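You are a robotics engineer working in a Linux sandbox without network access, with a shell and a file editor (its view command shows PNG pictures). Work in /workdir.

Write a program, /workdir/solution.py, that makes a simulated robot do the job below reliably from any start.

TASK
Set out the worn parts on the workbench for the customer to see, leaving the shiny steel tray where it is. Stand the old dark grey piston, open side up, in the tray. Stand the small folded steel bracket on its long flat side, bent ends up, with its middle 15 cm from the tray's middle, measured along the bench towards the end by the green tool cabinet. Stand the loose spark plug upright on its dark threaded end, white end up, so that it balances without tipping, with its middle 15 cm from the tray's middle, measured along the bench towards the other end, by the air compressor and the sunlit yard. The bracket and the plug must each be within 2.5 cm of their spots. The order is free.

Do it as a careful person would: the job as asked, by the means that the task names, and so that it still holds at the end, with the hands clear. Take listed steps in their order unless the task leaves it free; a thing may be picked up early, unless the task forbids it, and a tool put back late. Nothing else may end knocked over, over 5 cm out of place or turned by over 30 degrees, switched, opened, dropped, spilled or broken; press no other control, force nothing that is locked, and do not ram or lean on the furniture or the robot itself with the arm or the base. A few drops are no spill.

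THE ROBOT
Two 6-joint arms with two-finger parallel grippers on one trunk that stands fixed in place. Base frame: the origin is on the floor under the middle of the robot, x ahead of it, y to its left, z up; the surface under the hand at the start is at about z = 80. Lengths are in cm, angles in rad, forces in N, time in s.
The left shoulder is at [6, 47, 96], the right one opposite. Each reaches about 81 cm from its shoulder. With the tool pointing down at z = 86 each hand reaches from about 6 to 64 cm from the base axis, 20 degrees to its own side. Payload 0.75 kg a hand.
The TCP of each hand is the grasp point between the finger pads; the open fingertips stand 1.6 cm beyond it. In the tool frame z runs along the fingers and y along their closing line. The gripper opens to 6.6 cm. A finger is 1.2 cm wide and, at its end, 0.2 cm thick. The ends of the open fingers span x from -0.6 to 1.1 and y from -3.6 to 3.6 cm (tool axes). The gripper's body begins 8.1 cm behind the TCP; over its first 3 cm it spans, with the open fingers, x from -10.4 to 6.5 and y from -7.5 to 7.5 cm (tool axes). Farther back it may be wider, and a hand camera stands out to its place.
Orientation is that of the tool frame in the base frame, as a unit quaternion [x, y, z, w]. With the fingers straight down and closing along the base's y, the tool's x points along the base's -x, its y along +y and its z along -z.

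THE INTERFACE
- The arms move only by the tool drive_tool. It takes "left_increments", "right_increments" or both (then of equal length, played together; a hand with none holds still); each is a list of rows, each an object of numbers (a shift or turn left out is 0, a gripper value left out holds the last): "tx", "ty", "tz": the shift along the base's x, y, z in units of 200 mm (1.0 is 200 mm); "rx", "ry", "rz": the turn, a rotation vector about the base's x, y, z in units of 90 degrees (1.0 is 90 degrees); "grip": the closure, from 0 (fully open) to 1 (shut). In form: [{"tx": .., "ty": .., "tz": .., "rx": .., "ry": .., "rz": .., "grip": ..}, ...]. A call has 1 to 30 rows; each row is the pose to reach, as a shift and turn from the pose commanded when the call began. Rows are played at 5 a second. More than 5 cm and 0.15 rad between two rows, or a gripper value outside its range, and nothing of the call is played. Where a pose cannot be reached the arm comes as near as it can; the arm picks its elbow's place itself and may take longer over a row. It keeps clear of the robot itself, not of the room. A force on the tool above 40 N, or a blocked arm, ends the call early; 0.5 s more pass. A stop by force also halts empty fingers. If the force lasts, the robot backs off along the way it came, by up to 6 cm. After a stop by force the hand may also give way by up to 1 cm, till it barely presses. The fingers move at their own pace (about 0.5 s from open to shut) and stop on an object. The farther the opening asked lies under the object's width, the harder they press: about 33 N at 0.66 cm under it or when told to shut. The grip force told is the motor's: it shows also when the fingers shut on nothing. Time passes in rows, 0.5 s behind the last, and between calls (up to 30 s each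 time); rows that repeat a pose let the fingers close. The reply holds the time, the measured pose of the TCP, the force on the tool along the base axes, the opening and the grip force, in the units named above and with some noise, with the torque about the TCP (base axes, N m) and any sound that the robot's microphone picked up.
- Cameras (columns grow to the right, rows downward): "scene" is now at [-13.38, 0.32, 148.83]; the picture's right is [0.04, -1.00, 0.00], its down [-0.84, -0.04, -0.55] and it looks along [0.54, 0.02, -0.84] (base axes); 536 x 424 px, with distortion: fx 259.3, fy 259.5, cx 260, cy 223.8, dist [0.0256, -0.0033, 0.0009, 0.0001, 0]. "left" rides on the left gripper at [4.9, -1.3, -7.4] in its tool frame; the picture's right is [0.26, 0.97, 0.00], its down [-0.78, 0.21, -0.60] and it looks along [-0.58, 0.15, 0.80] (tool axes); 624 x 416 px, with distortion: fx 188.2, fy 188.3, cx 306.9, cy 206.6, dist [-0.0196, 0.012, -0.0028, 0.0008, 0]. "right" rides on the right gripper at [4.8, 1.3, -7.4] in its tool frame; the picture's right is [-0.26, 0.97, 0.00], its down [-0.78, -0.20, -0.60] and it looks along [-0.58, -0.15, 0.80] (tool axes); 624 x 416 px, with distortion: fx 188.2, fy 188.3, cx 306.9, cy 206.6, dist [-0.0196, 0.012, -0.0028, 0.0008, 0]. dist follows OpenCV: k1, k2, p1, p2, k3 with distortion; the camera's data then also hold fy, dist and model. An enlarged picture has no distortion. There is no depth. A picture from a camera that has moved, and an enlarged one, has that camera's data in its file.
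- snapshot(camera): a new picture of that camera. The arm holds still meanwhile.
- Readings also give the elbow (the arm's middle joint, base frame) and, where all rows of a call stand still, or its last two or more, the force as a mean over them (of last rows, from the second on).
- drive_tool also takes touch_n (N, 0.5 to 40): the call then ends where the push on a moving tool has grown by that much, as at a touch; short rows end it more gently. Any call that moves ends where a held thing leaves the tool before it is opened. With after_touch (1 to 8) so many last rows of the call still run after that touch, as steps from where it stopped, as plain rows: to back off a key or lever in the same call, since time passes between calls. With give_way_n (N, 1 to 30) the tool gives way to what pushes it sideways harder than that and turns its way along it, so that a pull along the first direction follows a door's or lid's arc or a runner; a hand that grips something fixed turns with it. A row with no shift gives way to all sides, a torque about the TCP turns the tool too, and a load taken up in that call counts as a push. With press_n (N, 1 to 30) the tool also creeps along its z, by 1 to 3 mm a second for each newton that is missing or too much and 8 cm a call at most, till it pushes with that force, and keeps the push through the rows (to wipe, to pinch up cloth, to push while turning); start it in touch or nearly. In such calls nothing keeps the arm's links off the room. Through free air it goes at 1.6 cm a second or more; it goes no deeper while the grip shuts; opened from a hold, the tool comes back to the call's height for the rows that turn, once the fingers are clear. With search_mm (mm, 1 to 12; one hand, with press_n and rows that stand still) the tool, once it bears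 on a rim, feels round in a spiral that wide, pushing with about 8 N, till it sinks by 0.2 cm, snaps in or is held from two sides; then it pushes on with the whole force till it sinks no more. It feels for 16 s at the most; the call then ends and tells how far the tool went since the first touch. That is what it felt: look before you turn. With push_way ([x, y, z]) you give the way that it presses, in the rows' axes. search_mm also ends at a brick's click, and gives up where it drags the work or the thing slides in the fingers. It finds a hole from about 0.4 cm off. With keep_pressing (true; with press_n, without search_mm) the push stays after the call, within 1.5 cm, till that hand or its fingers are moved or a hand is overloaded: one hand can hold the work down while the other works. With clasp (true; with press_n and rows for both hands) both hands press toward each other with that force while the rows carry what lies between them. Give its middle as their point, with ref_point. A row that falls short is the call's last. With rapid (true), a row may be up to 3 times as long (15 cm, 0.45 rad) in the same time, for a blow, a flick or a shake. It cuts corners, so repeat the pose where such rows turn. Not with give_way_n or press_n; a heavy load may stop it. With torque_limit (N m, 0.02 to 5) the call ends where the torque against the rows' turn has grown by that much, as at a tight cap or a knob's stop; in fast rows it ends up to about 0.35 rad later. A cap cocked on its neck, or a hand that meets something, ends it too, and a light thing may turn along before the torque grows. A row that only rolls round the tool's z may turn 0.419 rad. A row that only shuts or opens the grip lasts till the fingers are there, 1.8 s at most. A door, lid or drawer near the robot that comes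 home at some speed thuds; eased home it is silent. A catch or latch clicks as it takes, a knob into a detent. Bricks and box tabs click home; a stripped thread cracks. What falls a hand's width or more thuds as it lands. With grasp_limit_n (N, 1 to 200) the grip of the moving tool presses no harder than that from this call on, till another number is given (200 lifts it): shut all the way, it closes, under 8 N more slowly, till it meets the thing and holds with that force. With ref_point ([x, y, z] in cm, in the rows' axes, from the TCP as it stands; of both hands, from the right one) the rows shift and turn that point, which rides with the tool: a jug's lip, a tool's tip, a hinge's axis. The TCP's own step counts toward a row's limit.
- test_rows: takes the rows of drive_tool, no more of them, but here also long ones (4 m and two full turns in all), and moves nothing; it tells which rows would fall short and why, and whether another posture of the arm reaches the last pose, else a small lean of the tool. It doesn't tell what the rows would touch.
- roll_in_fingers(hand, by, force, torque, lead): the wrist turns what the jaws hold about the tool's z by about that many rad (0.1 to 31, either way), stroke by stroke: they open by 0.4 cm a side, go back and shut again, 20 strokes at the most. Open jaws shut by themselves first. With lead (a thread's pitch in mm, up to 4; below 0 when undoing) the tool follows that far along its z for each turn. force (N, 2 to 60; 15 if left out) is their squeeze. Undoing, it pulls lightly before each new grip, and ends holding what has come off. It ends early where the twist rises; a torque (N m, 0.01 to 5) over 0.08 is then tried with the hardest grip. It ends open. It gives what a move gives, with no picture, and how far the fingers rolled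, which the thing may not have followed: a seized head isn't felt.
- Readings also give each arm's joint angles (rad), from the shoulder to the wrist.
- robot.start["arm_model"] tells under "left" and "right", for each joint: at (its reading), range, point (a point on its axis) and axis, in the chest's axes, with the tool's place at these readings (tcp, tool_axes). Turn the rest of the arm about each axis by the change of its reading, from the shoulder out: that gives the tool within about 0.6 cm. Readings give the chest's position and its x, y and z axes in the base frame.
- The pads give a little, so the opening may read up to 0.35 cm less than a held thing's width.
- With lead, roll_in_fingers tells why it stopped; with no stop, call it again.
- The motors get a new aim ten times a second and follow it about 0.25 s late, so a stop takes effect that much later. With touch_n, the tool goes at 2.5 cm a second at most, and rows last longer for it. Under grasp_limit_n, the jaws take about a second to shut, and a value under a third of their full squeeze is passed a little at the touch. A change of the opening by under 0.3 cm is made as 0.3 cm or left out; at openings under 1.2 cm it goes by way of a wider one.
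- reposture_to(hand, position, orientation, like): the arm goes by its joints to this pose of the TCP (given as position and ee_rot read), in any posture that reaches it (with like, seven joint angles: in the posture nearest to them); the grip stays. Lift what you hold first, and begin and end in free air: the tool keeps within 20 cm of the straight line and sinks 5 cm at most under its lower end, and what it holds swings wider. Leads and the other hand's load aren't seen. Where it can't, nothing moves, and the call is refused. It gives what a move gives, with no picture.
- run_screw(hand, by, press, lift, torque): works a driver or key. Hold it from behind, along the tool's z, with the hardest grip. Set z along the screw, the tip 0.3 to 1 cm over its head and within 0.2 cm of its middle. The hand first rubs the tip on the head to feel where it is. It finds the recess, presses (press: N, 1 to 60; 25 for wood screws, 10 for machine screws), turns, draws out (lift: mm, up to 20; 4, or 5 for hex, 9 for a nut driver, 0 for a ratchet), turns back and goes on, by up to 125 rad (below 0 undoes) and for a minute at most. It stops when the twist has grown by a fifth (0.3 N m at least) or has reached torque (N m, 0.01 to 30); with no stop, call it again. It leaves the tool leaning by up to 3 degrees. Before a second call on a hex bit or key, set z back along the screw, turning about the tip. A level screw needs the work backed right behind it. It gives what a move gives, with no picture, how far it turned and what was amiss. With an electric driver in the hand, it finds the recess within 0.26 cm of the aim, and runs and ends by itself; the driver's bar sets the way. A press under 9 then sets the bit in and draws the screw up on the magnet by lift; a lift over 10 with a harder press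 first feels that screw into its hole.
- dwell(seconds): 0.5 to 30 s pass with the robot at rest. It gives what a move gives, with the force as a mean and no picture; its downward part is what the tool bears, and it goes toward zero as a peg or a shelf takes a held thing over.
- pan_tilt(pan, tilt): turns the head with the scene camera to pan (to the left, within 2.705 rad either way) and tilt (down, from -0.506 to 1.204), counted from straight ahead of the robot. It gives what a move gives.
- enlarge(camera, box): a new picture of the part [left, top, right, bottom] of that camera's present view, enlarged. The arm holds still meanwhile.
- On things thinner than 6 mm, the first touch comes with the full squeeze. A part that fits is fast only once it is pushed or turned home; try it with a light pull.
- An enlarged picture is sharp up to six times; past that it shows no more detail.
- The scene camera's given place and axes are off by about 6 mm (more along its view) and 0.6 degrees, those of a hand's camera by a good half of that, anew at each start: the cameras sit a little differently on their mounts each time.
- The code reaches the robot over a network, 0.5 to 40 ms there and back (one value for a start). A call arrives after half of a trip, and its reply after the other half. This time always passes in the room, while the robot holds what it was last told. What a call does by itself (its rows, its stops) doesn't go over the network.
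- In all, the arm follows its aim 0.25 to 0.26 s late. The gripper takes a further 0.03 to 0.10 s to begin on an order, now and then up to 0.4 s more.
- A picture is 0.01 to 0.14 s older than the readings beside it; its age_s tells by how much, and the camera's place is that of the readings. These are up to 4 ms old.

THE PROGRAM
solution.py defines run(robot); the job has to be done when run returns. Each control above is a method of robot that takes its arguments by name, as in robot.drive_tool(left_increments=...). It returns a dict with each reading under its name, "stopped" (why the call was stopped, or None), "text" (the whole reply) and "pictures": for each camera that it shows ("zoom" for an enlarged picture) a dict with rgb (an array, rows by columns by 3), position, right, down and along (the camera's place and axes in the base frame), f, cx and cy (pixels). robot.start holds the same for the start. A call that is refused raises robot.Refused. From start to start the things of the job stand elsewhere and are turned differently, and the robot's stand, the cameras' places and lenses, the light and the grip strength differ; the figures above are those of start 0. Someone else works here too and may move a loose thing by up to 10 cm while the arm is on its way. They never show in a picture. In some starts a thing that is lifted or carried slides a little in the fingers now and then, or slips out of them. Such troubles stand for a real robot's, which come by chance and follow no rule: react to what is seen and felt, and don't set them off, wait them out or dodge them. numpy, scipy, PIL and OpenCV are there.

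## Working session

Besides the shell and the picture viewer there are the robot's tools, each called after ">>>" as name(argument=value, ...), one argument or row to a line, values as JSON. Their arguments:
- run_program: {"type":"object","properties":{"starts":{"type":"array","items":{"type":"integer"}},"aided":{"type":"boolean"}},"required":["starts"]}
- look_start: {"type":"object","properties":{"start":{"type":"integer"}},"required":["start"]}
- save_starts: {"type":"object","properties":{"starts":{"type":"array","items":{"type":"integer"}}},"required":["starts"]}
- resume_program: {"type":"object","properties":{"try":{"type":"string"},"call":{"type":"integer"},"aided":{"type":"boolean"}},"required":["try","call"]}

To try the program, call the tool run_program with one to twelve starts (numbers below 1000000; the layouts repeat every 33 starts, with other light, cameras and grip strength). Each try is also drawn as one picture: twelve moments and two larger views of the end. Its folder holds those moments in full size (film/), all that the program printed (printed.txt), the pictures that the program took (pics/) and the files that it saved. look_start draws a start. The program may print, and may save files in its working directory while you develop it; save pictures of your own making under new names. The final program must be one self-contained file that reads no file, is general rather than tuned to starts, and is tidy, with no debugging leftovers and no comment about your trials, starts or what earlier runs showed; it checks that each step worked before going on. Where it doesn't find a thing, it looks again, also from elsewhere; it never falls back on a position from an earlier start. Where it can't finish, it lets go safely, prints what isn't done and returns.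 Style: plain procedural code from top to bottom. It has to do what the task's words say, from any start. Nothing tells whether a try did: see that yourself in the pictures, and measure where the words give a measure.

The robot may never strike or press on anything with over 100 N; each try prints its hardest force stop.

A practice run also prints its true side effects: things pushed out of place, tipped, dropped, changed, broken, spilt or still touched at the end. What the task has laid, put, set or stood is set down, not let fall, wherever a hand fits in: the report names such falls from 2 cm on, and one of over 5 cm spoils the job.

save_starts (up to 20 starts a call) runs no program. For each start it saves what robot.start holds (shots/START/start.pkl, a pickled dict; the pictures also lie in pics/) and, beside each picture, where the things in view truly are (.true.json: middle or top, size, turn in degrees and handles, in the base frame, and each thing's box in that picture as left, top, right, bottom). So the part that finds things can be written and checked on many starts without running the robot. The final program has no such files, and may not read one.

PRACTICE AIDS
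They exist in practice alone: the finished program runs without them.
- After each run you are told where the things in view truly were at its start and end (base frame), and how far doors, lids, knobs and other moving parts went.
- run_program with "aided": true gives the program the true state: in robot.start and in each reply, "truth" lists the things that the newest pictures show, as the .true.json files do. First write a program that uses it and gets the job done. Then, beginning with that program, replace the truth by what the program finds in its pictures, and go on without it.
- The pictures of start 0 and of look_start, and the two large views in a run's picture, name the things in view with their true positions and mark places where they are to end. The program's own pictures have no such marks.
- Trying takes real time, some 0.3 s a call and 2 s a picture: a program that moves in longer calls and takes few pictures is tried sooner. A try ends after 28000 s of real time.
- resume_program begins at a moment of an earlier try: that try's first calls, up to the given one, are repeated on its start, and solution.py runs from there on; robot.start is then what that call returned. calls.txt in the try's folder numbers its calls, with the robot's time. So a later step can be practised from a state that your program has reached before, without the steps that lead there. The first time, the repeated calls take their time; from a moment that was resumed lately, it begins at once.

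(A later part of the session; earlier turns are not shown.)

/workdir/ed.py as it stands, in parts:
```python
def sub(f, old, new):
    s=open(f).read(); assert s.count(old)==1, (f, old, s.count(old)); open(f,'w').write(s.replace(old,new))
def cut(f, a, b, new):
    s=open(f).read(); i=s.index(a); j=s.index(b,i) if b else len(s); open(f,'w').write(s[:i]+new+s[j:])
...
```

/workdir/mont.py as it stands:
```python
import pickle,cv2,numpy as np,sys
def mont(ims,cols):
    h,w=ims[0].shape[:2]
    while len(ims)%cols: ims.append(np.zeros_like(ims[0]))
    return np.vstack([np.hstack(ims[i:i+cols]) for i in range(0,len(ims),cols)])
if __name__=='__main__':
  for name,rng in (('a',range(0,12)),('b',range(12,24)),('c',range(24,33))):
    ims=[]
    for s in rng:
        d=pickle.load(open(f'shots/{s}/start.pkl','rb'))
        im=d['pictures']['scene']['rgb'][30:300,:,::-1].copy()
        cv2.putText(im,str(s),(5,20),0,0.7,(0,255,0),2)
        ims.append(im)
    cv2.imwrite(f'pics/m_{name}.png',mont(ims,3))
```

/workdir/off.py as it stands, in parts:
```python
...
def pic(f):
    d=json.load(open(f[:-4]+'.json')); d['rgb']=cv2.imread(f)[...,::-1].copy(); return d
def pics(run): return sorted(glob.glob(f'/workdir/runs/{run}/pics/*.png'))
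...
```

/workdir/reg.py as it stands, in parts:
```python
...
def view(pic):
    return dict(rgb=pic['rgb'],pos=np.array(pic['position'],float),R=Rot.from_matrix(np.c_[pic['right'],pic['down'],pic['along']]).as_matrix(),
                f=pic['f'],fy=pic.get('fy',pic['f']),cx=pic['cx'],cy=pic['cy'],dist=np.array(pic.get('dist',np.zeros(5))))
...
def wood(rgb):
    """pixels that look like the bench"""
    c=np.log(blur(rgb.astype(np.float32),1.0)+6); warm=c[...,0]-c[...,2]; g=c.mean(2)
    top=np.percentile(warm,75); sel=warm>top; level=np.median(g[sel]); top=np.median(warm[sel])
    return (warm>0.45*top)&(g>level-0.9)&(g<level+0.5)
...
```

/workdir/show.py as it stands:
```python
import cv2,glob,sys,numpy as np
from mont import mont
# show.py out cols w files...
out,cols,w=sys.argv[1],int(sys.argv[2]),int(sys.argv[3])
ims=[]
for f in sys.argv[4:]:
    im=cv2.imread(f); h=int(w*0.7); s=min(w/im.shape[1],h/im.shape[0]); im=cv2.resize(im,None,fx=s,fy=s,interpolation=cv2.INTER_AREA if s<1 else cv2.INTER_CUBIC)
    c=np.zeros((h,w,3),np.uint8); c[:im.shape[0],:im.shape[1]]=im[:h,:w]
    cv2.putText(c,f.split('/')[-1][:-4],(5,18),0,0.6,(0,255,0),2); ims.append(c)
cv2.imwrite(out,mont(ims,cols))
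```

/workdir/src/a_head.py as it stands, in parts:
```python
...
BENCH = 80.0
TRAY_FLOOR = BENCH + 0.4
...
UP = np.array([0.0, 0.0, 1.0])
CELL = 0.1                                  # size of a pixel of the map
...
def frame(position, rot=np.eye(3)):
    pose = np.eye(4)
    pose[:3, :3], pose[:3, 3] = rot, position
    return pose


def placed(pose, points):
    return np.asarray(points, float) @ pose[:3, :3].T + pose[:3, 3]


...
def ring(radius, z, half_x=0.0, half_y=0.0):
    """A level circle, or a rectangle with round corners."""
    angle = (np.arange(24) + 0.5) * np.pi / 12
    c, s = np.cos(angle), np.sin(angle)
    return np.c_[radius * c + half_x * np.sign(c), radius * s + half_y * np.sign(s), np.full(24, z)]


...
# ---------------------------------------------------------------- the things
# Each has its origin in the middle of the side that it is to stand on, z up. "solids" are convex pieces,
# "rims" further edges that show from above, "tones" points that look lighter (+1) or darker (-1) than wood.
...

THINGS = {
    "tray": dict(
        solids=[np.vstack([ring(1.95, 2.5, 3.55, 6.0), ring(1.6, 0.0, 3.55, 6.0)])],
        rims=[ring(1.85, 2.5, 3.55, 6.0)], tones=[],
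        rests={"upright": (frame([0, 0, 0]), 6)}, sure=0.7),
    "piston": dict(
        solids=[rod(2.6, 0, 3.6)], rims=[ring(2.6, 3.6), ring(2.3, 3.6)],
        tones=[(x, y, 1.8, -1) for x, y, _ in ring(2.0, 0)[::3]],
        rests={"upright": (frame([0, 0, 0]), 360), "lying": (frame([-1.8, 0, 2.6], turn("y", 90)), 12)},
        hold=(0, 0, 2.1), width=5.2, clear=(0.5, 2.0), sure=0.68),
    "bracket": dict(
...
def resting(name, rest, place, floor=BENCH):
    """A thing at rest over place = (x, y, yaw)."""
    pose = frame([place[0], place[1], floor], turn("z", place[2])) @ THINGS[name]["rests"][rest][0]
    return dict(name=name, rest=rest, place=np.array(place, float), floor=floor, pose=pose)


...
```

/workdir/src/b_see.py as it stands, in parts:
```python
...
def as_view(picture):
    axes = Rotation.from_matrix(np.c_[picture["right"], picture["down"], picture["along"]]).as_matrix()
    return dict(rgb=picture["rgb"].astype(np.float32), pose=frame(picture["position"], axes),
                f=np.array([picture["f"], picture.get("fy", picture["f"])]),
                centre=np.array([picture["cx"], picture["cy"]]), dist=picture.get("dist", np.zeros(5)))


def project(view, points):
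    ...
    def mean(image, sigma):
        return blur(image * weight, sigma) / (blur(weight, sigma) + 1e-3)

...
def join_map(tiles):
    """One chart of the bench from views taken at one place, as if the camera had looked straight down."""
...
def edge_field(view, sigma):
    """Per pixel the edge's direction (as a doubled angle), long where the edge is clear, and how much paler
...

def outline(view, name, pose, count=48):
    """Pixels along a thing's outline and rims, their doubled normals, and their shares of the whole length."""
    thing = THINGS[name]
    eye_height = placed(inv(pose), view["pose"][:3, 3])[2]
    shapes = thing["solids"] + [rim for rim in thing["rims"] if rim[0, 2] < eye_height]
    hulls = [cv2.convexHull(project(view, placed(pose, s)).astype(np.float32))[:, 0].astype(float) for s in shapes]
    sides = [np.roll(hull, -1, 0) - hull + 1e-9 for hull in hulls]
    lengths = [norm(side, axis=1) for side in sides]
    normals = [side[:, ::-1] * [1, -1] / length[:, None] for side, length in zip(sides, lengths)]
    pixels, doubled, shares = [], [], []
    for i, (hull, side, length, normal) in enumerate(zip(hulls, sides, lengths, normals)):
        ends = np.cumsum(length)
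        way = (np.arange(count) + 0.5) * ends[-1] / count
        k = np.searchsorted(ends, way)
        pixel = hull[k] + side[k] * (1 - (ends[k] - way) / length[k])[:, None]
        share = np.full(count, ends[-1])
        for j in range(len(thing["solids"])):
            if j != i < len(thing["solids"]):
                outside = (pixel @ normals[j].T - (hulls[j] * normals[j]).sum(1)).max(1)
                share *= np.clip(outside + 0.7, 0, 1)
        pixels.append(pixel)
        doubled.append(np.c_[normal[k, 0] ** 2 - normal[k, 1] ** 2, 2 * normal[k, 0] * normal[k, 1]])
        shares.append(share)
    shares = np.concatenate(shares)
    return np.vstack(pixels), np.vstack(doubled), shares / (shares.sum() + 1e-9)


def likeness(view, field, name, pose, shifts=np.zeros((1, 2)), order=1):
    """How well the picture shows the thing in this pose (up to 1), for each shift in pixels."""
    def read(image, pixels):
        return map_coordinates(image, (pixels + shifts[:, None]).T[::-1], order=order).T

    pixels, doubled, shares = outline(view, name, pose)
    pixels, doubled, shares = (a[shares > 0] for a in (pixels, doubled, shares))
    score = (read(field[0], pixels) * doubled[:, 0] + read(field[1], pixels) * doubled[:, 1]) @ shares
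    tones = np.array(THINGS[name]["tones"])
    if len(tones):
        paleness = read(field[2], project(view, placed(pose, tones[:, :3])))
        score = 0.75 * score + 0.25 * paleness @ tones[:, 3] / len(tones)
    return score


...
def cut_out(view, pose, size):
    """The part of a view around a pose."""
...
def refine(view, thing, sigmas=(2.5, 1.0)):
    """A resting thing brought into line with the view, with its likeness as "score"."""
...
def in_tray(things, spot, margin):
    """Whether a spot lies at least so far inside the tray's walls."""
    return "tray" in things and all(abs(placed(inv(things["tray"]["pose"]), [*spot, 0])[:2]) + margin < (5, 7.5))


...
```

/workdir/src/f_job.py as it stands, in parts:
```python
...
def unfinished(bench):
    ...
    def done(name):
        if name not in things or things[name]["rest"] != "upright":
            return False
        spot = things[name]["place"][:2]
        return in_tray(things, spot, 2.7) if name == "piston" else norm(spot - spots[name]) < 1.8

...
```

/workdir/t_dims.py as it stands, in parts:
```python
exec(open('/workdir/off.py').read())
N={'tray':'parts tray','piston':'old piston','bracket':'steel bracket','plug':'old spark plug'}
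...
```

View /tmp/v.png

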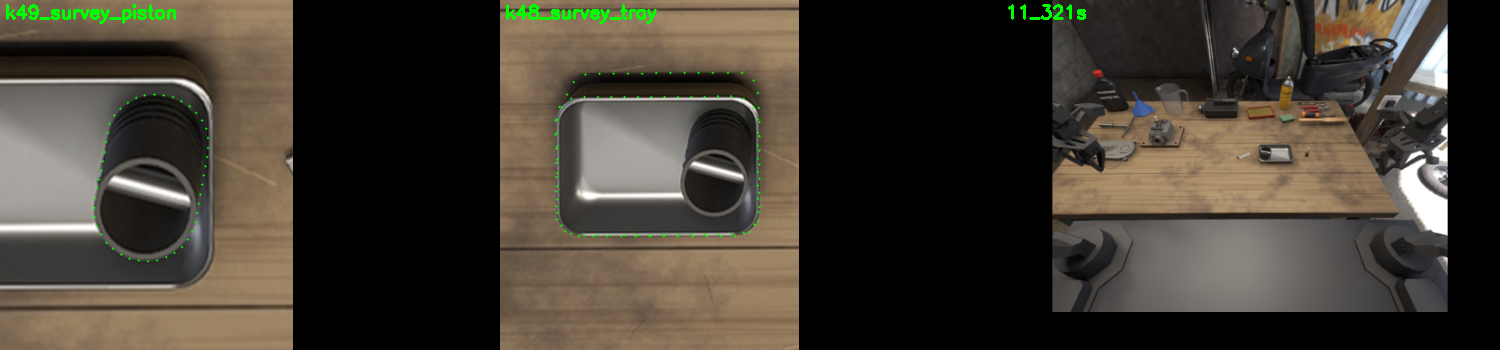

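View /workdir/runs/012_start60/film.png

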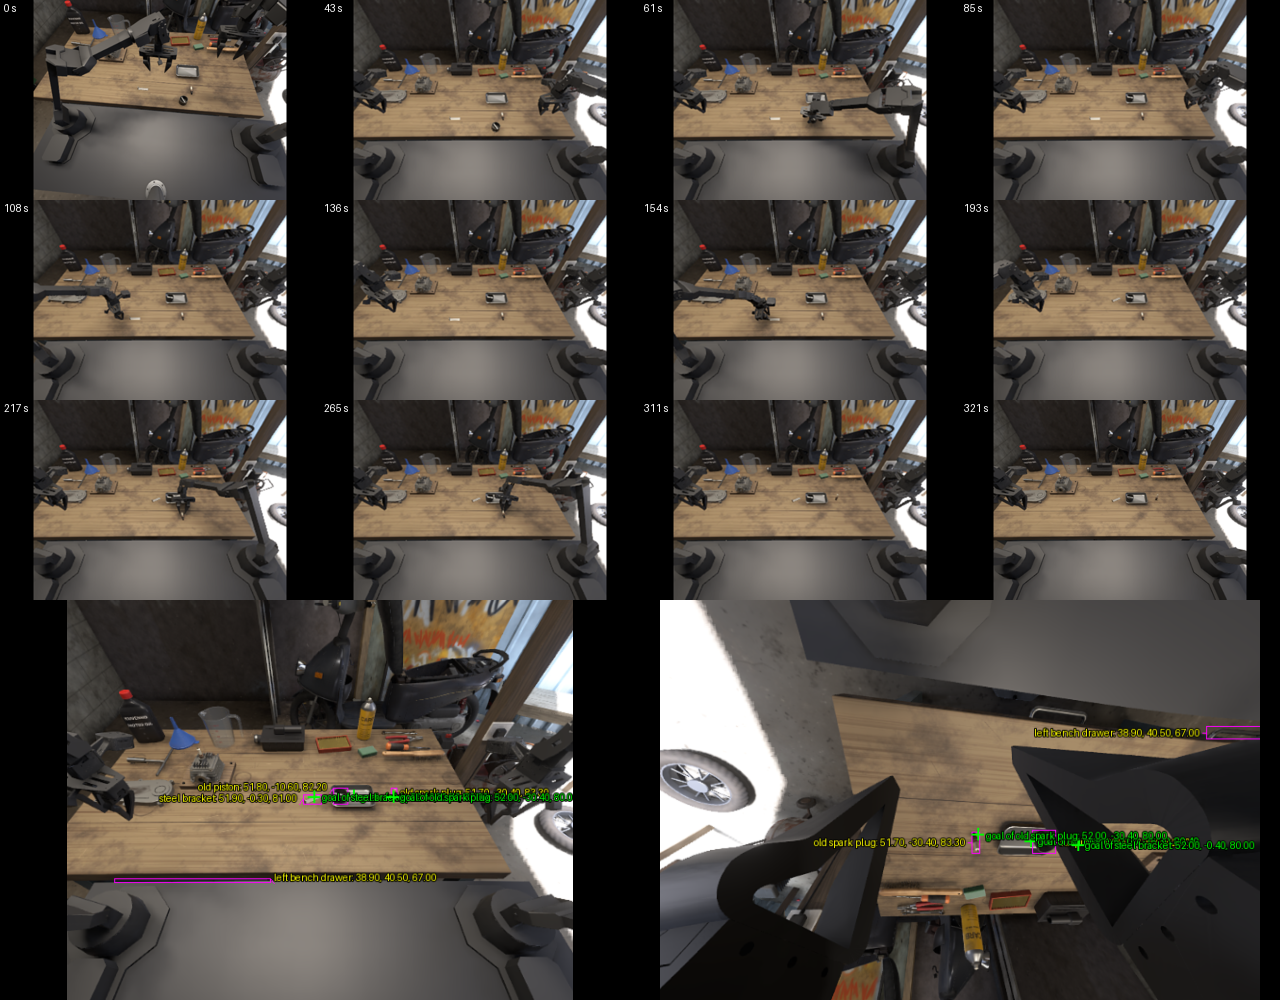

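```bash
cd /workdir && grep -E "search piston|expected piston" runs/012_start60/log.txt runs/012_start65/log.txt | cut -c1-520; cat off.py; cat ed.py; cat build.py; ls runs/012_start60/pics | head -40
```

```text
runs/012_start60/log.txt:    9  expected piston None
runs/012_start60/log.txt:   16 search piston [('u', [26.3, -12.0, 0.0], (0.81)), ('u', [26.3, -12.0, 0.0], (0.81)), ('u', [26.3, -12.0, 0.0], (0.81)), ('u', [26.3, -12.0, 0.0], (0.81)), ('l', [25.6, -12.0, 343.5], (0.63)), ('l', [25.6, -12.0, 343.5], (0.63)), ('l', [59.0, 44.5, 96.7], (0.54)), ('l', [26.2, -12.0, 53.8], (0.53))]
runs/012_start60/log.txt:   60  expected piston ('up', ([ 33.19, -15.6 ,   0.  ]), (0.13))
runs/012_start60/log.txt:   68 search piston [('l', [49.8, -9.9, 349.8], (0.74)), ('u', [50.6, -10.1, 0.0], (0.68)), ('l', [49.8, -9.9, 161.8], (0.65)), ('l', [49.9, -8.7, 88.3], (0.64)), ('u', [47.6, -9.6, 0.0], (0.54)), ('l', [59.0, 44.5, 97.1], (0.54)), ('l', [78.9, 20.1, 103.9], (0.52)), ('l', [61.8, 39.2, 286.7], (0.46))]
runs/012_start60/log.txt:   75  expected piston ('lying', ([ 49.82,  -9.94, 349.86]), (0.75))
runs/012_start60/log.txt:   87  expected piston ('lying', ([ 49.83,  -9.94, 349.41]), (0.75))
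runs/012_start60/log.txt:   93  expected piston ('lying', ([ 49.82,  -9.94, 349.78]), (0.75))
runs/012_start60/log.txt:  118  expected piston ('lying', ([ 49.82,  -9.94, 349.87]), (0.74))
runs/012_start60/log.txt:  122  expected piston ('lying', ([ 49.83,  -9.94, 349.33]), (0.75))
runs/012_start60/log.txt:  125  expected piston ('lying', ([ 49.82,  -9.94, 349.69]), (0.75))
runs/012_start65/log.txt:   10  expected piston None
runs/012_start65/log.txt:   15 search piston [('u', [38.3, -4.5, 0.0], (0.79)), ('u', [38.3, -4.5, 0.0], (0.79)), ('l', [37.6, -4.5, -8.1], (0.78)), ('l', [37.6, -4.5, -8.2], (0.78)), ('l', [37.6, -4.4, 177.9], (0.53)), ('l', [64.4, 45.5, 290.8], (0.47)), ('l', [38.4, -6.2, 104.8], (0.47)), ('u', [65.6, 46.5, 0.0], (0.4))]
runs/012_start65/log.txt:   51  expected piston ('up', ([38.81,  0.59,  0.  ]), (0.16))
runs/012_start65/log.txt:   55 search piston [('u', [39.6, 5.4, 0.0], (0.75)), ('l', [38.8, 5.2, 4.4], (0.77)), ('l', [38.6, 5.9, 99.5], (0.59)), ('l', [38.6, 5.9, 99.4], (0.59)), ('l', [38.7, 5.4, 188.4], (0.56)), ('l', [64.5, 45.5, 289.2], (0.47)), ('u', [65.6, 46.5, 0.0], (0.4)), ('l', [47.5, -5.4, 87.5], (0.56))]
runs/012_start65/log.txt:   62  expected piston ('up', ([39.56,  7.37,  0.  ]), (0.58))
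runs/012_start65/log.txt:   68 search piston [('l', [38.9, 7.4, 180.1], (0.79)), ('l', [38.9, 7.4, 180.0], (0.79)), ('l', [39.0, 7.4, -0.2], (0.76)), ('l', [39.0, 7.4, -0.2], (0.76)), ('u', [39.6, 7.4, 0.0], (0.58)), ('u', [37.1, 7.2, 0.0], (0.46)), ('l', [64.5, 45.5, 289.1], (0.47)), ('l', [47.5, -5.4, 87.6], (0.56))]
runs/012_start65/log.txt:   86  expected piston ('up', ([49.14,  2.88,  0.  ]), (0.72))
runs/012_start65/log.txt:   93  expected piston ('up', ([49.14,  2.88,  0.  ]), (0.72))
runs/012_start65/log.txt:  114  expected piston ('up', ([49.14,  2.88,  0.  ]), (0.72))
runs/012_start65/log.txt:  122  expected piston ('up', ([49.14,  2.88,  0.  ]), (0.72))
runs/012_start65/log.txt:  147  expected piston ('up', ([49.14,  2.88,  0.  ]), (0.72))
import pickle,sys,time,glob,json,os
exec(''.join(open(f).read() for f in sorted(glob.glob('/workdir/src/*.py'))))
from mont import mont
def note(*a): print(*a)
def keep(*a): pass
def pic(f):
    d=json.load(open(f[:-4]+'.json')); d['rgb']=cv2.imread(f)[...,::-1].copy(); return d
def pics(run): return sorted(glob.glob(f'/workdir/runs/{run}/pics/*.png'))
def map_before(run,n):
    P=pics(run); best=None
    for i,f in enumerate(P):
        if f.endswith('scene.png') and int(os.path.basename(f).split('_')[0])<n and all(g.endswith('zoom.png') for g in P[i+1:i+10]) and len(P[i+1:i+10])==9: best=i
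    return join_map([as_view(pic(f)) for f in P[best+1:best+10]])
def sub(f, old, new):
    s=open(f).read(); assert s.count(old)==1, (f, old, s.count(old)); open(f,'w').write(s.replace(old,new))
def cut(f, a, b, new):
    s=open(f).read(); i=s.index(a); j=s.index(b,i) if b else len(s); open(f,'w').write(s[:i]+new+s[j:])
a,b,c,d,e,f=('/workdir/src/'+n+'.py' for n in ('a_head','b_see','c_reg','d_plan','e_move','f_job'))
import glob,sys
src=''.join(open(f).read() for f in sorted(glob.glob('/workdir/src/*.py')))
if 'final' in sys.argv:
    src=''.join(l for l in src.splitlines(True) if not l.rstrip().endswith('#D'))
elif len(sys.argv)>1:
    src=src.replace('DEV = dict()','DEV = dict(%s)'%sys.argv[1])
compile(src,'solution.py','exec'); open('/workdir/solution.py','w').write(src); print(src.count('\n'),'lines')
000_left.json
000_left.png
000_right.json
000_right.png
000_scene.json
000_scene.png
010_scene.json
010_scene.png
011_zoom.json
011_zoom.png
012_zoom.json
012_zoom.png
013_zoom.json
013_zoom.png
014_zoom.json
014_zoom.png
015_zoom.json
015_zoom.png
016_zoom.json
016_zoom.png
017_zoom.json
017_zoom.png
018_zoom.json
018_zoom.png
019_zoom.json
019_zoom.png
024_zoom.json
024_zoom.png
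029_right.json
029_right.png
032_right.json
032_right.png
053_right.json
053_right.png
067_scene.json
067_scene.png
068_zoom.json
068_zoom.png
069_zoom.json
069_zoom.png
```

```bash
cd /workdir && ls runs/012_start65/k*piston*; python show.py /tmp/v.png 4 400 $(ls runs/012_start65/k*piston* | head -12); cat t_find.py; ls shots
```

```text
runs/012_start65/k02_survey_piston.png
runs/012_start65/k05_seen_piston.png
runs/012_start65/k07_survey_piston.png
runs/012_start65/k10_seen_piston.png
runs/012_start65/k11_seen_piston.png
runs/012_start65/k13_survey_piston.png
runs/012_start65/k16_seen_piston.png
runs/012_start65/k17_seen_piston.png
runs/012_start65/k19_survey_piston.png
runs/012_start65/k25_survey_piston.png
runs/012_start65/k31_survey_piston.png
runs/012_start65/k37_survey_piston.png
runs/012_start65/k52_survey_piston.png
import pickle,sys,time,glob
exec(''.join(open(f).read() for f in sorted(glob.glob('src/[ab]_*.py'))))
from mont import mont
N={'tray':'parts tray','piston':'old piston','bracket':'steel bracket','plug':'old spark plug'}
ims=[]; L=[]
def note(*a): L.append(a)
for d in sys.argv[1:]:
    st,log=pickle.load(open(d+'/log.pkl','rb')); tr=pickle.load(open(d+'/moves.pkl','rb'))[1]
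    t=time.time(); M=join_map([as_view(r['pictures']['zoom']) for tag,cam,r,last in log if tag=='map'])
    out=f'{d[5:]}'; tray=None
    for n in N:
        b=search(M,n,tray,[]); tray=tray or b
        others=[(g[2],g[0],round(norm(g[1][:2]-b['place'][:2]))) for g in L[-1][2] if norm(g[1][:2]-b['place'][:2])>1 or (n in('bracket','plug') and abs((g[1][2]-b['place'][2]+180)%360-180)>20) or g[0]!=b['rest'][0]]
        o=max(others+[(0,'',0)])
        out+=f" | {b['rest'][0]} {b['place'][:2]-tr[N[n]]['centre'][:2]} {b['place'][2]:.0f} s{b['score']:.2f}/{o[0]:.2f}{o[1]}{o[2]}"
    print(out,round(time.time()-t,1),flush=True)
0
1
10
11
12
13
14
15
16
17
18
19
2
20
21
22
23
24
25
26
27
28
29
3
30
31
32
4
5
6
7
8
9
```

View /tmp/v.png

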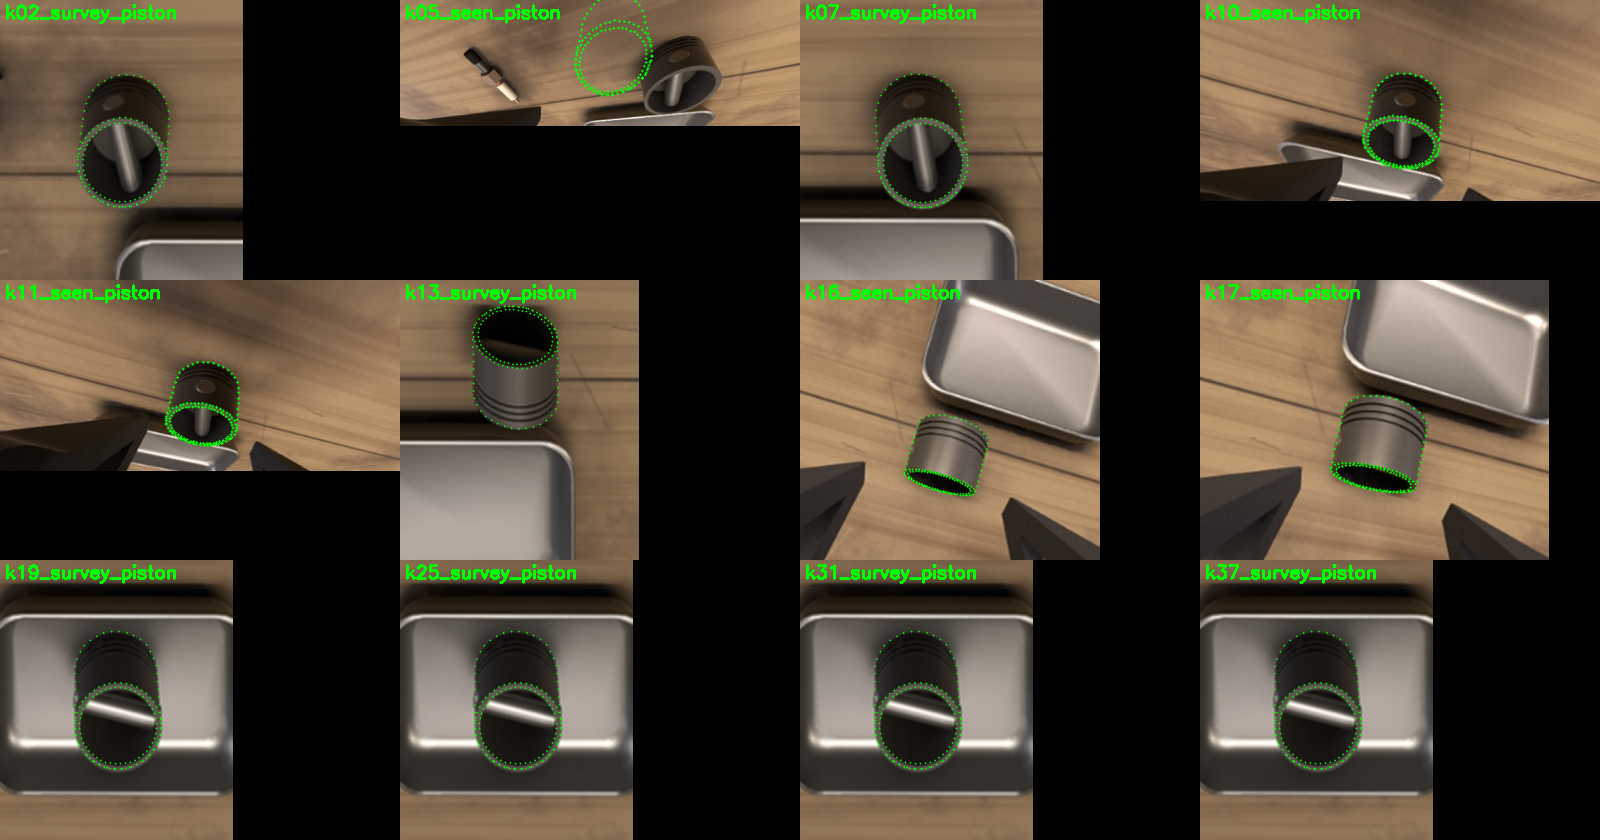

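```bash
cd /workdir && nproc && free -g | head -2 && cat > mk_maps.py <<'EOF'
exec(open('/workdir/off.py').read())
import re
from multiprocessing import Pool
os.makedirs('/tmp/maps',exist_ok=True)
def job(run):
    P=pics(run); L=[l for l in open(f'/workdir/runs/{run}/log.txt') if re.match(r'\s*\d+ survey \{',l)]
    idx=[i for i,f in enumerate(P) if f.endswith('scene.png') and not os.path.basename(f).startswith('000') and len(P[i+1:i+10])==9 and all(g.endswith('zoom.png') for g in P[i+1:i+10])]
    last=None
    for k,(i,l) in enumerate(zip(idx,L)):
        d=eval(l[l.index('{'):])
        key=(d.get('piston') or [0,[0,0]])[1][:2]
        if last is not None and norm(np.subtract(key,last))<0.3 and k!=len(idx)-1: continue
        last=key
        fn=f'/tmp/maps/{run}_{k}.pkl'
        if not os.path.exists(fn):
            m=join_map([as_view(pic(f)) for f in P[i+1:i+10]]); pickle.dump((m,d),open(fn,'wb'))
    return run,len(idx),len(L)
if __name__=='__main__':
    runs=[r for r in sorted(os.listdir('/workdir/runs')) if os.path.exists(f'/workdir/runs/{r}/log.txt') and r[:3]>='009']
    print(Pool(4).map(job,runs))
EOF
time python mk_maps.py; ls /tmp/maps | wc -l; du -sh /tmp/maps
```

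```text
2
               total        used        free      shared  buff/cache   available
Mem:               3           0           3           0           0           3
71
913M	/tmp/mapsmultiprocessing.pool.RemoteTraceback: 
"""
Traceback (most recent call last):
  File "/workdir/mk_maps.py", line 10, in job
    d=eval(l[l.index('{'):])
  File "<string>", line 1
    {'tray': ('up', [54.1, 2.77, -0.01], (0.88)), 'piston': ('up', [30.44, 6.38, 18.02], (0.82)), 'bracket': ('up', [36.35, 8.73, 91.24], (0.8)), 'plug': ('lying', [40.69, -12.82, 0.54], (0.69))} [-0.  1.]
                                                                                                                                                                                                     ^^^^^^^
SyntaxError: invalid syntax. Perhaps you forgot a comma?
"""

The above exception was the direct cause of the following exception:

Traceback (most recent call last):
  File "/workdir/mk_maps.py", line 20, in <module>
    print(Pool(4).map(job,runs))
          ~~~~~~~~~~~^^^^^^^^^^
  File "<string>", line 1
    {'tray': ('up', [54.1, 2.77, -0.01], (0.88)), 'piston': ('up', [30.44, 6.38, 18.02], (0.82)), 'bracket': ('up', [36.35, 8.73, 91.24], (0.8)), 'plug': ('lying', [40.69, -12.82, 0.54], (0.69))} [-0.  1.]
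                                                                                                                                                                                                     ^^^^^^^
SyntaxError: invalid syntax. Perhaps you forgot a comma?

real	0m58.570s
user	1m41.130s
sys	0m11.648s
```

```bash
cd /workdir && sed -i "s/d=eval(l\[l.index('{'):\])/d=eval(l[l.index('{'):l.rindex('}')+1])/; s/Pool(4)/Pool(2)/" mk_maps.py && time python mk_maps.py | cut -c1-600; ls /tmp/maps | wc -l; df -h /tmp | tail -1
cat > /tmp/gr.py <<'EOF'
exec(open('/workdir/off.py').read())
for f in sorted(glob.glob('/tmp/maps/012_start65*')):
    m,d=pickle.load(open(f,'rb'))
    if d['piston'][0]!='lying': continue
    t=refine(m,resting('piston','lying',d['piston'][1]))
    zs=np.arange(-0.2,3.8,0.05)
    px=project(m,placed(t['pose'],np.c_[np.full(len(zs),-2.6),0*zs,zs]))
    v=map_coordinates(m['rgb'].mean(2),px.T[::-1],order=1)
    print([(round(z,2),int(x)) for z,x in zip(zs.tolist(),v)])
EOF
python /tmp/gr.py
```

```text
[('009_start1', 4, 4), ('009_start10', 5, 5), ('009_start18', 14, 14), ('009_start24', 5, 5), ('009_start3', 5, 5), ('009_start6', 4, 4), ('009_start7', 7, 7), ('009_start8', 4, 4), ('010_start18', 16, 16), ('010_start3', 8, 8), ('010_start35', 14, 14), ('010_start37', 6, 6), ('010_start42', 7, 7), ('010_start7', 7, 7), ('011_start18', 4, 4), ('011_start3', 4, 4), ('011_start35', 6, 6), ('011_start37', 4, 4), ('011_start42', 4, 4), ('011_start57', 4, 4), ('011_start59', 4, 4), ('011_start7', 4, 4), ('012_start60', 8, 8), ('012_start61', 8, 8), ('012_start62', 8, 8), ('012_start63', 9, 9), ('01
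101
/dev/vda        252G  5.0G   77G   7% /
[(-0.2, 29), (-0.15, 28), (-0.1, 34), (-0.05, 46), (-0.0, 69), (0.05, 84), (0.1, 90), (0.15, 91), (0.2, 90), (0.25, 92), (0.3, 94), (0.35, 84), (0.4, 72), (0.45, 53), (0.5, 40), (0.55, 60), (0.6, 78), (0.65, 93), (0.7, 96), (0.75, 87), (0.8, 69), (0.85, 46), (0.9, 50), (0.95, 62), (1.0, 80), (1.05, 97), (1.1, 97), (1.15, 92), (1.2, 69), (1.25, 53), (1.3, 47), (1.35, 57), (1.4, 81), (1.45, 91), (1.5, 94), (1.55, 93), (1.6, 91), (1.65, 91), (1.7, 92), (1.75, 92), (1.8, 91), (1.85, 91), (1.9, 91), (1.95, 91), (2.0, 91), (2.05, 91), (2.1, 91), (2.15, 91), (2.2, 92), (2.25, 92), (2.3, 92), (2.35, 92), (2.4, 92), (2.45, 92), (2.5, 92), (2.55, 92), (2.6, 92), (2.65, 92), (2.7, 92), (2.75, 92), (2.8, 92), (2.85, 92), (2.9, 93), (2.95, 93), (3.0, 93), (3.05, 93), (3.1, 93), (3.15, 93), (3.2, 93), (3.25, 93), (3.3, 93), (3.35, 93), (3.4, 93), (3.45, 94), (3.5, 95), (3.55, 94), (3.6, 81), (3.65, 66), (3.7, 44), (3.75, 29)]
real	0m24.968s
user	0m43.124s
sys	0m4.828s
```

```bash
cd /workdir && cp -r src src_v2 && cat > /tmp/e.py <<'EOF'
exec(open('/workdir/ed.py').read())
cut(b,'def outline(','def likeness(','''def outline(view, name, pose, count=48):
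    """Pixels along a thing's outline and further edges, their doubled normals, and their shares of the length."""
    thing = THINGS[name]
    solids, girths = thing["solids"], thing.get("girths", [])
    eye_height = placed(inv(pose), view["pose"][:3, 3])[2]
    shapes = solids + girths + [rim for rim in thing["rims"] if rim[0, 2] < eye_height]
    hulls = [cv2.convexHull(project(view, placed(pose, s)).astype(np.float32))[:, 0].astype(float) for s in shapes]
    sides = [np.roll(hull, -1, 0) - hull + 1e-9 for hull in hulls]
    lengths = [norm(side, axis=1) for side in sides]
    normals = [side[:, ::-1] * [1, -1] / length[:, None] for side, length in zip(sides, lengths)]
    pixels, doubled, shares = [], [], []
    for i, (hull, side, length, normal) in enumerate(zip(hulls, sides, lengths, normals)):
        ends = np.cumsum(length)
        way = (np.arange(count) + 0.5) * ends[-1] / count
        k = np.searchsorted(ends, way)
        pixel = hull[k] + side[k] * (1 - (ends[k] - way) / length[k])[:, None]
        share = np.full(count, ends[-1])
        if i < len(solids):
            for j in set(range(len(solids))) - {i}:
                outside = (pixel @ normals[j].T - (hulls[j] * normals[j]).sum(1)).max(1)
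                share *= np.clip(outside + 0.7, 0, 1)
        elif i < len(solids + girths):
            foot, head = project(view, placed(pose, [[0, 0, 0], UP]))
            share *= np.clip(normal[k] @ (foot - head) * np.sign(eye_height - shapes[i][0, 2]), 0, 1)
        pixels.append(pixel)
        doubled.append(np.c_[normal[k, 0] ** 2 - normal[k, 1] ** 2, 2 * normal[k, 0] * normal[k, 1]])
        shares.append(share)
    shares = np.concatenate(shares)
    return np.vstack(pixels), np.vstack(doubled), shares / (shares.sum() + 1e-9)


''')
sub(a,'rims=[ring(2.6, 3.6), ring(2.3, 3.6)],\n','rims=[ring(2.6, 3.6), ring(2.3, 3.6)], girths=[ring(2.6, z) for z in (0, 0.9)],\n')
EOF
python /tmp/e.py && cat > t_pist.py <<'EOF'
exec(open('/workdir/off.py').read())
from multiprocessing import Pool
V={'none':(), '0':(0,), '0,.9':(0,0.88), '0,.5,1.3':(0,0.48,1.28), '0,3':(0,0.48,0.88,1.28)}
def job(f):
    m,d=pickle.load(open(f,'rb'))
    if 'piston' not in d: return
    tray={'tray':resting('tray','upright',d['tray'][1])}
    p=np.array(d['piston'][1]); fl=TRAY_FLOOR if in_tray(tray,p[:2],0) else BENCH
    v=cut_out(m,frame([*p[:2],80]),12); fld=edge_field(v,2.0)
    sh=np.mgrid[-21:22:3,-21:22:3].reshape(2,-1).T
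    out=os.path.basename(f)[:-4]+' '+d['piston'][0][0]+(' T' if fl>80 else '  ')
    for k,zs in V.items():
        THINGS['piston']['girths']=[ring(2.6,z) for z in zs]
        def best(rest,yaws):
            c=[]
            for y in yaws:
                s=likeness(v,fld,'piston',resting('piston',rest,(*p[:2],y),fl)['pose'],sh,0)
                c.append((s.max(),*(p[:2]+CELL*sh[s.argmax(),::-1]),y))
            return refine(m,resting('piston',rest,max(c)[1:],fl))['score']
        out+=' | %.2f %.2f %.2f'%(best('upright',[0]),best('lying',range(-84,90,12)),best('lying',range(96,270,12)))
    return out
if __name__=='__main__':
    print(list(V))
    F=sorted(glob.glob('/tmp/maps/'+(sys.argv[1] if len(sys.argv)>1 else '')+'*'))
    for o in Pool(2).imap(job,F): print(o,flush=True)
EOF
time python t_pist.py 01[12]
```

```text
['none', '0', '0,.9', '0,.5,1.3', '0,3']
011_start18_0 u   | 0.83 0.82 0.57 | 0.83 0.66 0.61 | 0.79 0.58 0.58 | 0.78 0.52 0.55 | 0.75 0.44 0.54
011_start18_1 u T | 0.79 0.79 0.64 | 0.80 0.68 0.67 | 0.78 0.59 0.64 | 0.76 0.54 0.63 | 0.74 0.47 0.61
011_start18_3 u T | 0.79 0.79 0.63 | 0.80 0.69 0.66 | 0.78 0.59 0.64 | 0.76 0.54 0.63 | 0.74 0.48 0.61
011_start35_0 u   | 0.79 0.79 0.62 | 0.80 0.71 0.65 | 0.76 0.68 0.62 | 0.74 0.60 0.60 | 0.72 0.60 0.58
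011_start35_1 u T | 0.82 0.75 0.63 | 0.82 0.62 0.65 | 0.79 0.54 0.63 | 0.78 0.49 0.64 | 0.75 0.49 0.62
011_start35_5 u T | 0.82 0.75 0.63 | 0.82 0.62 0.65 | 0.79 0.54 0.63 | 0.78 0.49 0.64 | 0.75 0.49 0.63
011_start37_0 u   | 0.77 0.79 0.61 | 0.77 0.71 0.63 | 0.73 0.67 0.60 | 0.71 0.60 0.59 | 0.68 0.59 0.57
011_start37_1 u T | 0.72 0.79 0.62 | 0.72 0.71 0.63 | 0.69 0.64 0.61 | 0.68 0.61 0.63 | 0.67 0.58 0.61
011_start37_3 u T | 0.72 0.79 0.62 | 0.72 0.71 0.63 | 0.69 0.64 0.61 | 0.69 0.61 0.62 | 0.67 0.58 0.61
011_start3_0 u   | 0.80 0.62 0.56 | 0.81 0.54 0.50 | 0.76 0.53 0.49 | 0.75 0.51 0.50 | 0.71 0.50 0.51
011_start3_1 u T | 0.74 0.81 0.65 | 0.74 0.73 0.68 | 0.72 0.64 0.64 | 0.70 0.60 0.63 | 0.69 0.56 0.60
011_start3_3 u T | 0.73 0.81 0.65 | 0.74 0.73 0.68 | 0.72 0.64 0.64 | 0.70 0.60 0.62 | 0.69 0.57 0.60
011_start42_0 u   | 0.84 0.69 0.56 | 0.84 0.52 0.58 | 0.79 0.53 0.54 | 0.78 0.51 0.53 | 0.75 0.50 0.51
011_start42_1 u T | 0.82 0.76 0.60 | 0.83 0.61 0.62 | 0.79 0.58 0.61 | 0.78 0.56 0.61 | 0.76 0.54 0.60
011_start42_3 u T | 0.82 0.76 0.60 | 0.83 0.61 0.62 | 0.79 0.58 0.61 | 0.78 0.56 0.61 | 0.76 0.54 0.61
011_start57_0 u   | 0.78 0.64 0.56 | 0.78 0.54 0.58 | 0.75 0.52 0.54 | 0.74 0.50 0.53 | 0.72 0.49 0.50
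011_start57_1 u T | 0.70 0.68 0.62 | 0.70 0.63 0.65 | 0.68 0.57 0.62 | 0.68 0.55 0.61 | 0.66 0.52 0.59
011_start57_3 u T | 0.70 0.68 0.62 | 0.70 0.63 0.65 | 0.68 0.57 0.62 | 0.68 0.55 0.61 | 0.66 0.52 0.59
011_start59_0 u   | 0.80 0.63 0.59 | 0.80 0.56 0.56 | 0.77 0.51 0.52 | 0.75 0.49 0.50 | 0.74 0.49 0.47
011_start59_1 u T | 0.78 0.79 0.70 | 0.78 0.67 0.63 | 0.75 0.57 0.62 | 0.73 0.52 0.64 | 0.71 0.51 0.63
011_start59_3 u T | 0.78 0.79 0.70 | 0.79 0.67 0.63 | 0.75 0.57 0.62 | 0.73 0.52 0.64 | 0.71 0.52 0.63
011_start7_0 u   | 0.83 0.82 0.63 | 0.84 0.66 0.66 | 0.79 0.58 0.64 | 0.78 0.50 0.62 | 0.75 0.48 0.61
011_start7_1 u T | 0.74 0.83 0.65 | 0.74 0.74 0.66 | 0.72 0.66 0.64 | 0.71 0.62 0.65 | 0.70 0.59 0.64
011_start7_3 u T | 0.74 0.82 0.65 | 0.74 0.74 0.66 | 0.72 0.66 0.64 | 0.72 0.62 0.65 | 0.70 0.59 0.64
012_start60_0 u   | 0.81 0.63 0.52 | 0.82 0.51 0.53 | 0.77 0.44 0.49 | 0.76 0.43 0.46 | 0.74 0.43 0.47
012_start60_1 l T | 0.68 0.74 0.65 | 0.69 0.68 0.66 | 0.66 0.63 0.63 | 0.65 0.58 0.64 | 0.64 0.56 0.62
012_start60_7 l T | 0.68 0.75 0.65 | 0.69 0.68 0.66 | 0.66 0.63 0.64 | 0.65 0.58 0.64 | 0.64 0.56 0.63
012_start61_0 u   | 0.79 0.54 0.53 | 0.79 0.44 0.50 | 0.74 0.45 0.46 | 0.72 0.41 0.46 | 0.68 0.44 0.45
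012_start61_1 u   | 0.80 0.55 0.53 | 0.80 0.48 0.49 | 0.76 0.44 0.45 | 0.74 0.42 0.42 | 0.71 0.44 0.45
012_start61_2 u T | 0.77 0.77 0.67 | 0.77 0.64 0.60 | 0.75 0.56 0.59 | 0.74 0.51 0.61 | 0.72 0.50 0.60
012_start61_7 u T | 0.77 0.77 0.66 | 0.77 0.64 0.60 | 0.75 0.55 0.59 | 0.74 0.51 0.61 | 0.72 0.50 0.60
012_start62_0 u   | 0.75 0.63 0.50 | 0.75 0.46 0.46 | 0.70 0.43 0.46 | 0.68 0.40 0.45 | 0.65 0.43 0.45
012_start62_1 u   | 0.77 0.64 0.45 | 0.77 0.51 0.47 | 0.73 0.45 0.44 | 0.72 0.43 0.42 | 0.69 0.43 0.43
012_start62_2 u   | 0.80 0.63 0.46 | 0.80 0.51 0.49 | 0.75 0.46 0.44 | 0.74 0.44 0.49 | 0.71 0.45 0.48
012_start62_3 u T | 0.83 0.79 0.63 | 0.83 0.67 0.66 | 0.79 0.58 0.63 | 0.78 0.52 0.62 | 0.75 0.49 0.60
012_start62_7 u T | 0.83 0.79 0.63 | 0.83 0.66 0.66 | 0.79 0.58 0.63 | 0.78 0.52 0.62 | 0.75 0.49 0.60
012_start63_0 u   | 0.80 0.76 0.53 | 0.81 0.60 0.56 | 0.76 0.53 0.54 | 0.75 0.46 0.52 | 0.72 0.43 0.51
012_start63_1 u   | 0.80 0.76 0.55 | 0.80 0.61 0.56 | 0.76 0.53 0.55 | 0.75 0.48 0.51 | 0.72 0.42 0.52
012_start63_2 u   | 0.78 0.74 0.53 | 0.79 0.56 0.53 | 0.74 0.48 0.49 | 0.73 0.44 0.45 | 0.70 0.42 0.43
012_start63_3 u T | 0.77 0.75 0.63 | 0.78 0.68 0.64 | 0.75 0.64 0.63 | 0.73 0.58 0.63 | 0.71 0.57 0.62
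012_start63_8 u T | 0.77 0.75 0.64 | 0.78 0.68 0.64 | 0.75 0.64 0.63 | 0.73 0.58 0.63 | 0.71 0.57 0.63
012_start64_0 u   | 0.81 0.59 0.49 | 0.81 0.44 0.50 | 0.77 0.40 0.48 | 0.76 0.43 0.46 | 0.74 0.40 0.44
012_start64_1 u   | 0.85 0.70 0.58 | 0.85 0.54 0.53 | 0.81 0.54 0.51 | 0.79 0.52 0.50 | 0.76 0.52 0.52
012_start64_2 u T | 0.77 0.75 0.57 | 0.78 0.66 0.60 | 0.75 0.60 0.59 | 0.73 0.55 0.60 | 0.71 0.53 0.59
012_start64_6 u T | 0.77 0.75 0.59 | 0.78 0.66 0.60 | 0.75 0.60 0.59 | 0.73 0.55 0.60 | 0.71 0.54 0.58
012_start65_0 u   | 0.79 0.78 0.53 | 0.80 0.62 0.57 | 0.74 0.54 0.53 | 0.73 0.48 0.51 | 0.70 0.43 0.49
012_start65_1 u   | 0.75 0.77 0.56 | 0.75 0.59 0.59 | 0.70 0.52 0.55 | 0.69 0.49 0.54 | 0.65 0.53 0.52
012_start65_2 l   | 0.58 0.76 0.79 | 0.60 0.78 0.79 | 0.60 0.67 0.77 | 0.60 0.60 0.75 | 0.60 0.63 0.74
012_start65_3 u T | 0.72 0.76 0.64 | 0.73 0.68 0.67 | 0.69 0.65 0.63 | 0.67 0.59 0.62 | 0.64 0.58 0.59
012_start65_7 u T | 0.72 0.76 0.64 | 0.73 0.69 0.67 | 0.69 0.65 0.63 | 0.67 0.59 0.62 | 0.65 0.58 0.59
real	1m23.146s
user	2m40.804s
sys	0m1.070s
```

```bash
cd /workdir && cat > /tmp/e.py <<'EOF'
exec(open('/workdir/ed.py').read())
sub(a,' girths=[ring(2.6, z) for z in (0, 0.9)],\n','\n        girths=[ring(2.6, z) for z in (0, 0.48, 1.28)],\n')
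sub(a,'clear=(0.5, 2.0), sure=0.68','clear=(0.5, 2.0), sure=0.64')
cut(a,'# Each has its origin','THINGS = {','''# Each has its origin in the middle of the side that it is to stand on, z up. "solids" are convex pieces, "rims"
# further edges that show from above, "girths" edges and grooves around its side, "tones" points that look lighter
# (+1) or darker (-1) than wood. "rests" gives, for each way it can lie (the likeliest first), its pose over a point
# of the bench and the step in which to try yaws (360 where it is round). The fingers take it at "hold", where it is
# "width" wide, with their tips at least "clear" over the floor (the usual height first). From a likeness of "sure"
# on, a thing that is seen where it was expected is not searched for elsewhere.

''')
sub(f,'in_tray(things, spot, 2.7)','in_tray(things, spot, 2.2)')
EOF
python /tmp/e.py && python build.py 'blind=["bracket","piston","plug"], skew=35'
```

```text
1013 lines
```

>>> run_program(
  starts=[66,67,68],
)

```text
start 66: the program ran to its end; ended at 1000 s after 724 calls; force stops 0; side effects: none; picture: runs/013_start66/film.png
truly, at the start (base frame, cm): old piston middle [38.7, 0.6, 81.8], turned 66.0 degrees; bolt dish top [51.2, -12.9, 80.4], turned -90.0 degrees; steel bracket middle [27.9, 10.2, 81.0], turned -90.0 degrees; workbench top [73.0, 12.5, 80.0], turned -90.0 degrees; old spark plug middle [36.4, -18.0, 80.8], turned -90.0 degrees; parts tray middle [51.2, -12.9, 81.2], turned -90.0 degrees; right bench drawer middle [38.9, -12.5, 67.0], slid to 0.0 (shut 0.0, open 34.0)
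truly, at the end (base frame, cm): old piston middle [51.1, -12.8, 82.2], turned 50.0 degrees; bolt dish top [51.2, -12.9, 80.4], turned -90.0 degrees; steel bracket middle [35.4, 2.4, 81.0], turned -45.0 degrees; workbench top [73.0, 12.5, 80.0], turned -90.0 degrees; old spark plug middle [51.0, -27.9, 83.3], turned 46.0 degrees; left bench drawer middle [38.9, 40.5, 67.0], slid to 0.0 (shut 0.0, open 34.0)
truly, parts that move: right bench drawer slides from 0 (shut) to 340 (open) mm: 0 at the start, 0 to 0 on the way, 0 at the end; left bench drawer slides from 0 (shut) to 340 (open) mm: 0 at the start, 0 to 0 on the way, 0 at the end
the piston is not as expected
the fingers did not close on the bracket
the fingers did not close on the bracket
the fingers did not close on the bracket
the fingers did not close on the bracket
the fingers did not close on the bracket
the bracket is not as expected
the fingers did not close on the bracket
the fingers did not close on the bracket
the fingers did not close on the bracket
the fingers did not close on the bracket
the fingers did not close on the bracket
the fingers did not close on the bracket
the fingers did not close on the bracket
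the bracket is not as expected
the fingers did not close on the bracket
Not done: bracket

start 67: the program ran to its end; ended at 1038 s after 788 calls; force stops 0; side effects: none; picture: runs/013_start67/film.png
truly, at the start (base frame, cm): old piston middle [31.3, 6.2, 81.8], turned 171.0 degrees; bolt dish top [55.0, 2.4, 80.4], turned -90.0 degrees; steel bracket middle [37.0, 8.5, 81.0], turned -90.0 degrees; workbench top [78.0, 17.5, 80.0], turned -90.0 degrees; old spark plug middle [41.4, -13.0, 80.8], turned -90.0 degrees; parts tray middle [55.0, 2.4, 81.2], turned -90.0 degrees; spark plug middle [70.0, 47.0, 91.2], turned -90.0 degrees; left bench drawer middle [43.9, 45.5, 67.0], slid to 0.0 (shut 0.0, open 34.0)
truly, at the end (base frame, cm): old piston middle [55.6, 2.3, 82.2], turned 135.0 degrees; bolt dish top [56.4, 2.2, 80.4], turned -99.0 degrees; steel bracket middle [56.3, 17.5, 81.0], turned 106.0 degrees; workbench top [78.0, 17.5, 80.0], turned -90.0 degrees; old spark plug middle [54.9, -12.4, 83.3], turned 62.0 degrees
truly, parts that move: left bench drawer slides from 0 (shut) to 340 (open) mm: 0 at the start, 0 to 0 on the way, 0 at the end; right bench drawer slides from 0 (shut) to 340 (open) mm: 0 at the start, 0 to 0 on the way, 0 at the end
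the piston is not as expected
the bracket is not as expected
the fingers did not close on the bracket
the fingers did not close on the bracket
the fingers did not close on the bracket
the fingers did not close on the bracket
the fingers did not close on the bracket
the fingers did not close on the bracket
the bracket is not as expected
the fingers did not close on the bracket
the fingers did not close on the bracket
the fingers did not close on the bracket
the bracket is not as expected
the fingers did not close on the bracket
the fingers did not close on the bracket
All three parts stand on their spots.

start 68: the program ran to its end; ended at 1016 s after 713 calls; force stops 0; side effects: none; picture: runs/013_start68/film.png
truly, at the start (base frame, cm): old piston middle [44.0, 8.1, 81.8], turned 87.0 degrees; bolt dish top [52.6, -10.4, 80.4], turned -90.0 degrees; steel bracket middle [24.4, 11.4, 81.0], turned -90.0 degrees; workbench top [73.0, 17.5, 80.0], turned -90.0 degrees; old spark plug middle [36.4, -13.0, 80.8], turned -90.0 degrees; parts tray middle [52.6, -10.4, 81.2], turned -90.0 degrees; right bench drawer middle [38.9, -7.5, 67.0], slid to 0.0 (shut 0.0, open 34.0)
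truly, at the end (base frame, cm): old piston middle [52.3, -10.7, 82.2], turned 46.0 degrees; bolt dish top [52.6, -10.4, 80.4], turned -90.0 degrees; steel bracket middle [41.2, 6.2, 81.0], turned -49.0 degrees; workbench top [73.0, 17.5, 80.0], turned -90.0 degrees; old spark plug middle [52.5, -25.6, 83.3], turned 48.0 degrees; left bench drawer middle [38.9, 45.5, 67.0], slid to 0.0 (shut 0.0, open 34.0)
truly, parts that move: right bench drawer slides from 0 (shut) to 340 (open) mm: 0 at the start, 0 to 0 on the way, 0 at the end; left bench drawer slides from 0 (shut) to 340 (open) mm: 0 at the start, 0 to 0 on the way, 0 at the end
the bracket is not as expected
the fingers did not close on the bracket
the bracket is not as expected
the fingers did not close on the bracket
the fingers did not close on the bracket
the fingers did not close on the bracket
the fingers did not close on the bracket
the fingers did not close on the bracket
the fingers did not close on the bracket
the fingers did not close on the bracket
the fingers did not close on the bracket
the bracket is not as expected
the fingers did not close on the bracket
the fingers did not close on the bracket
the fingers did not close on the bracket
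the fingers did not close on the bracket
Not done: bracket
```

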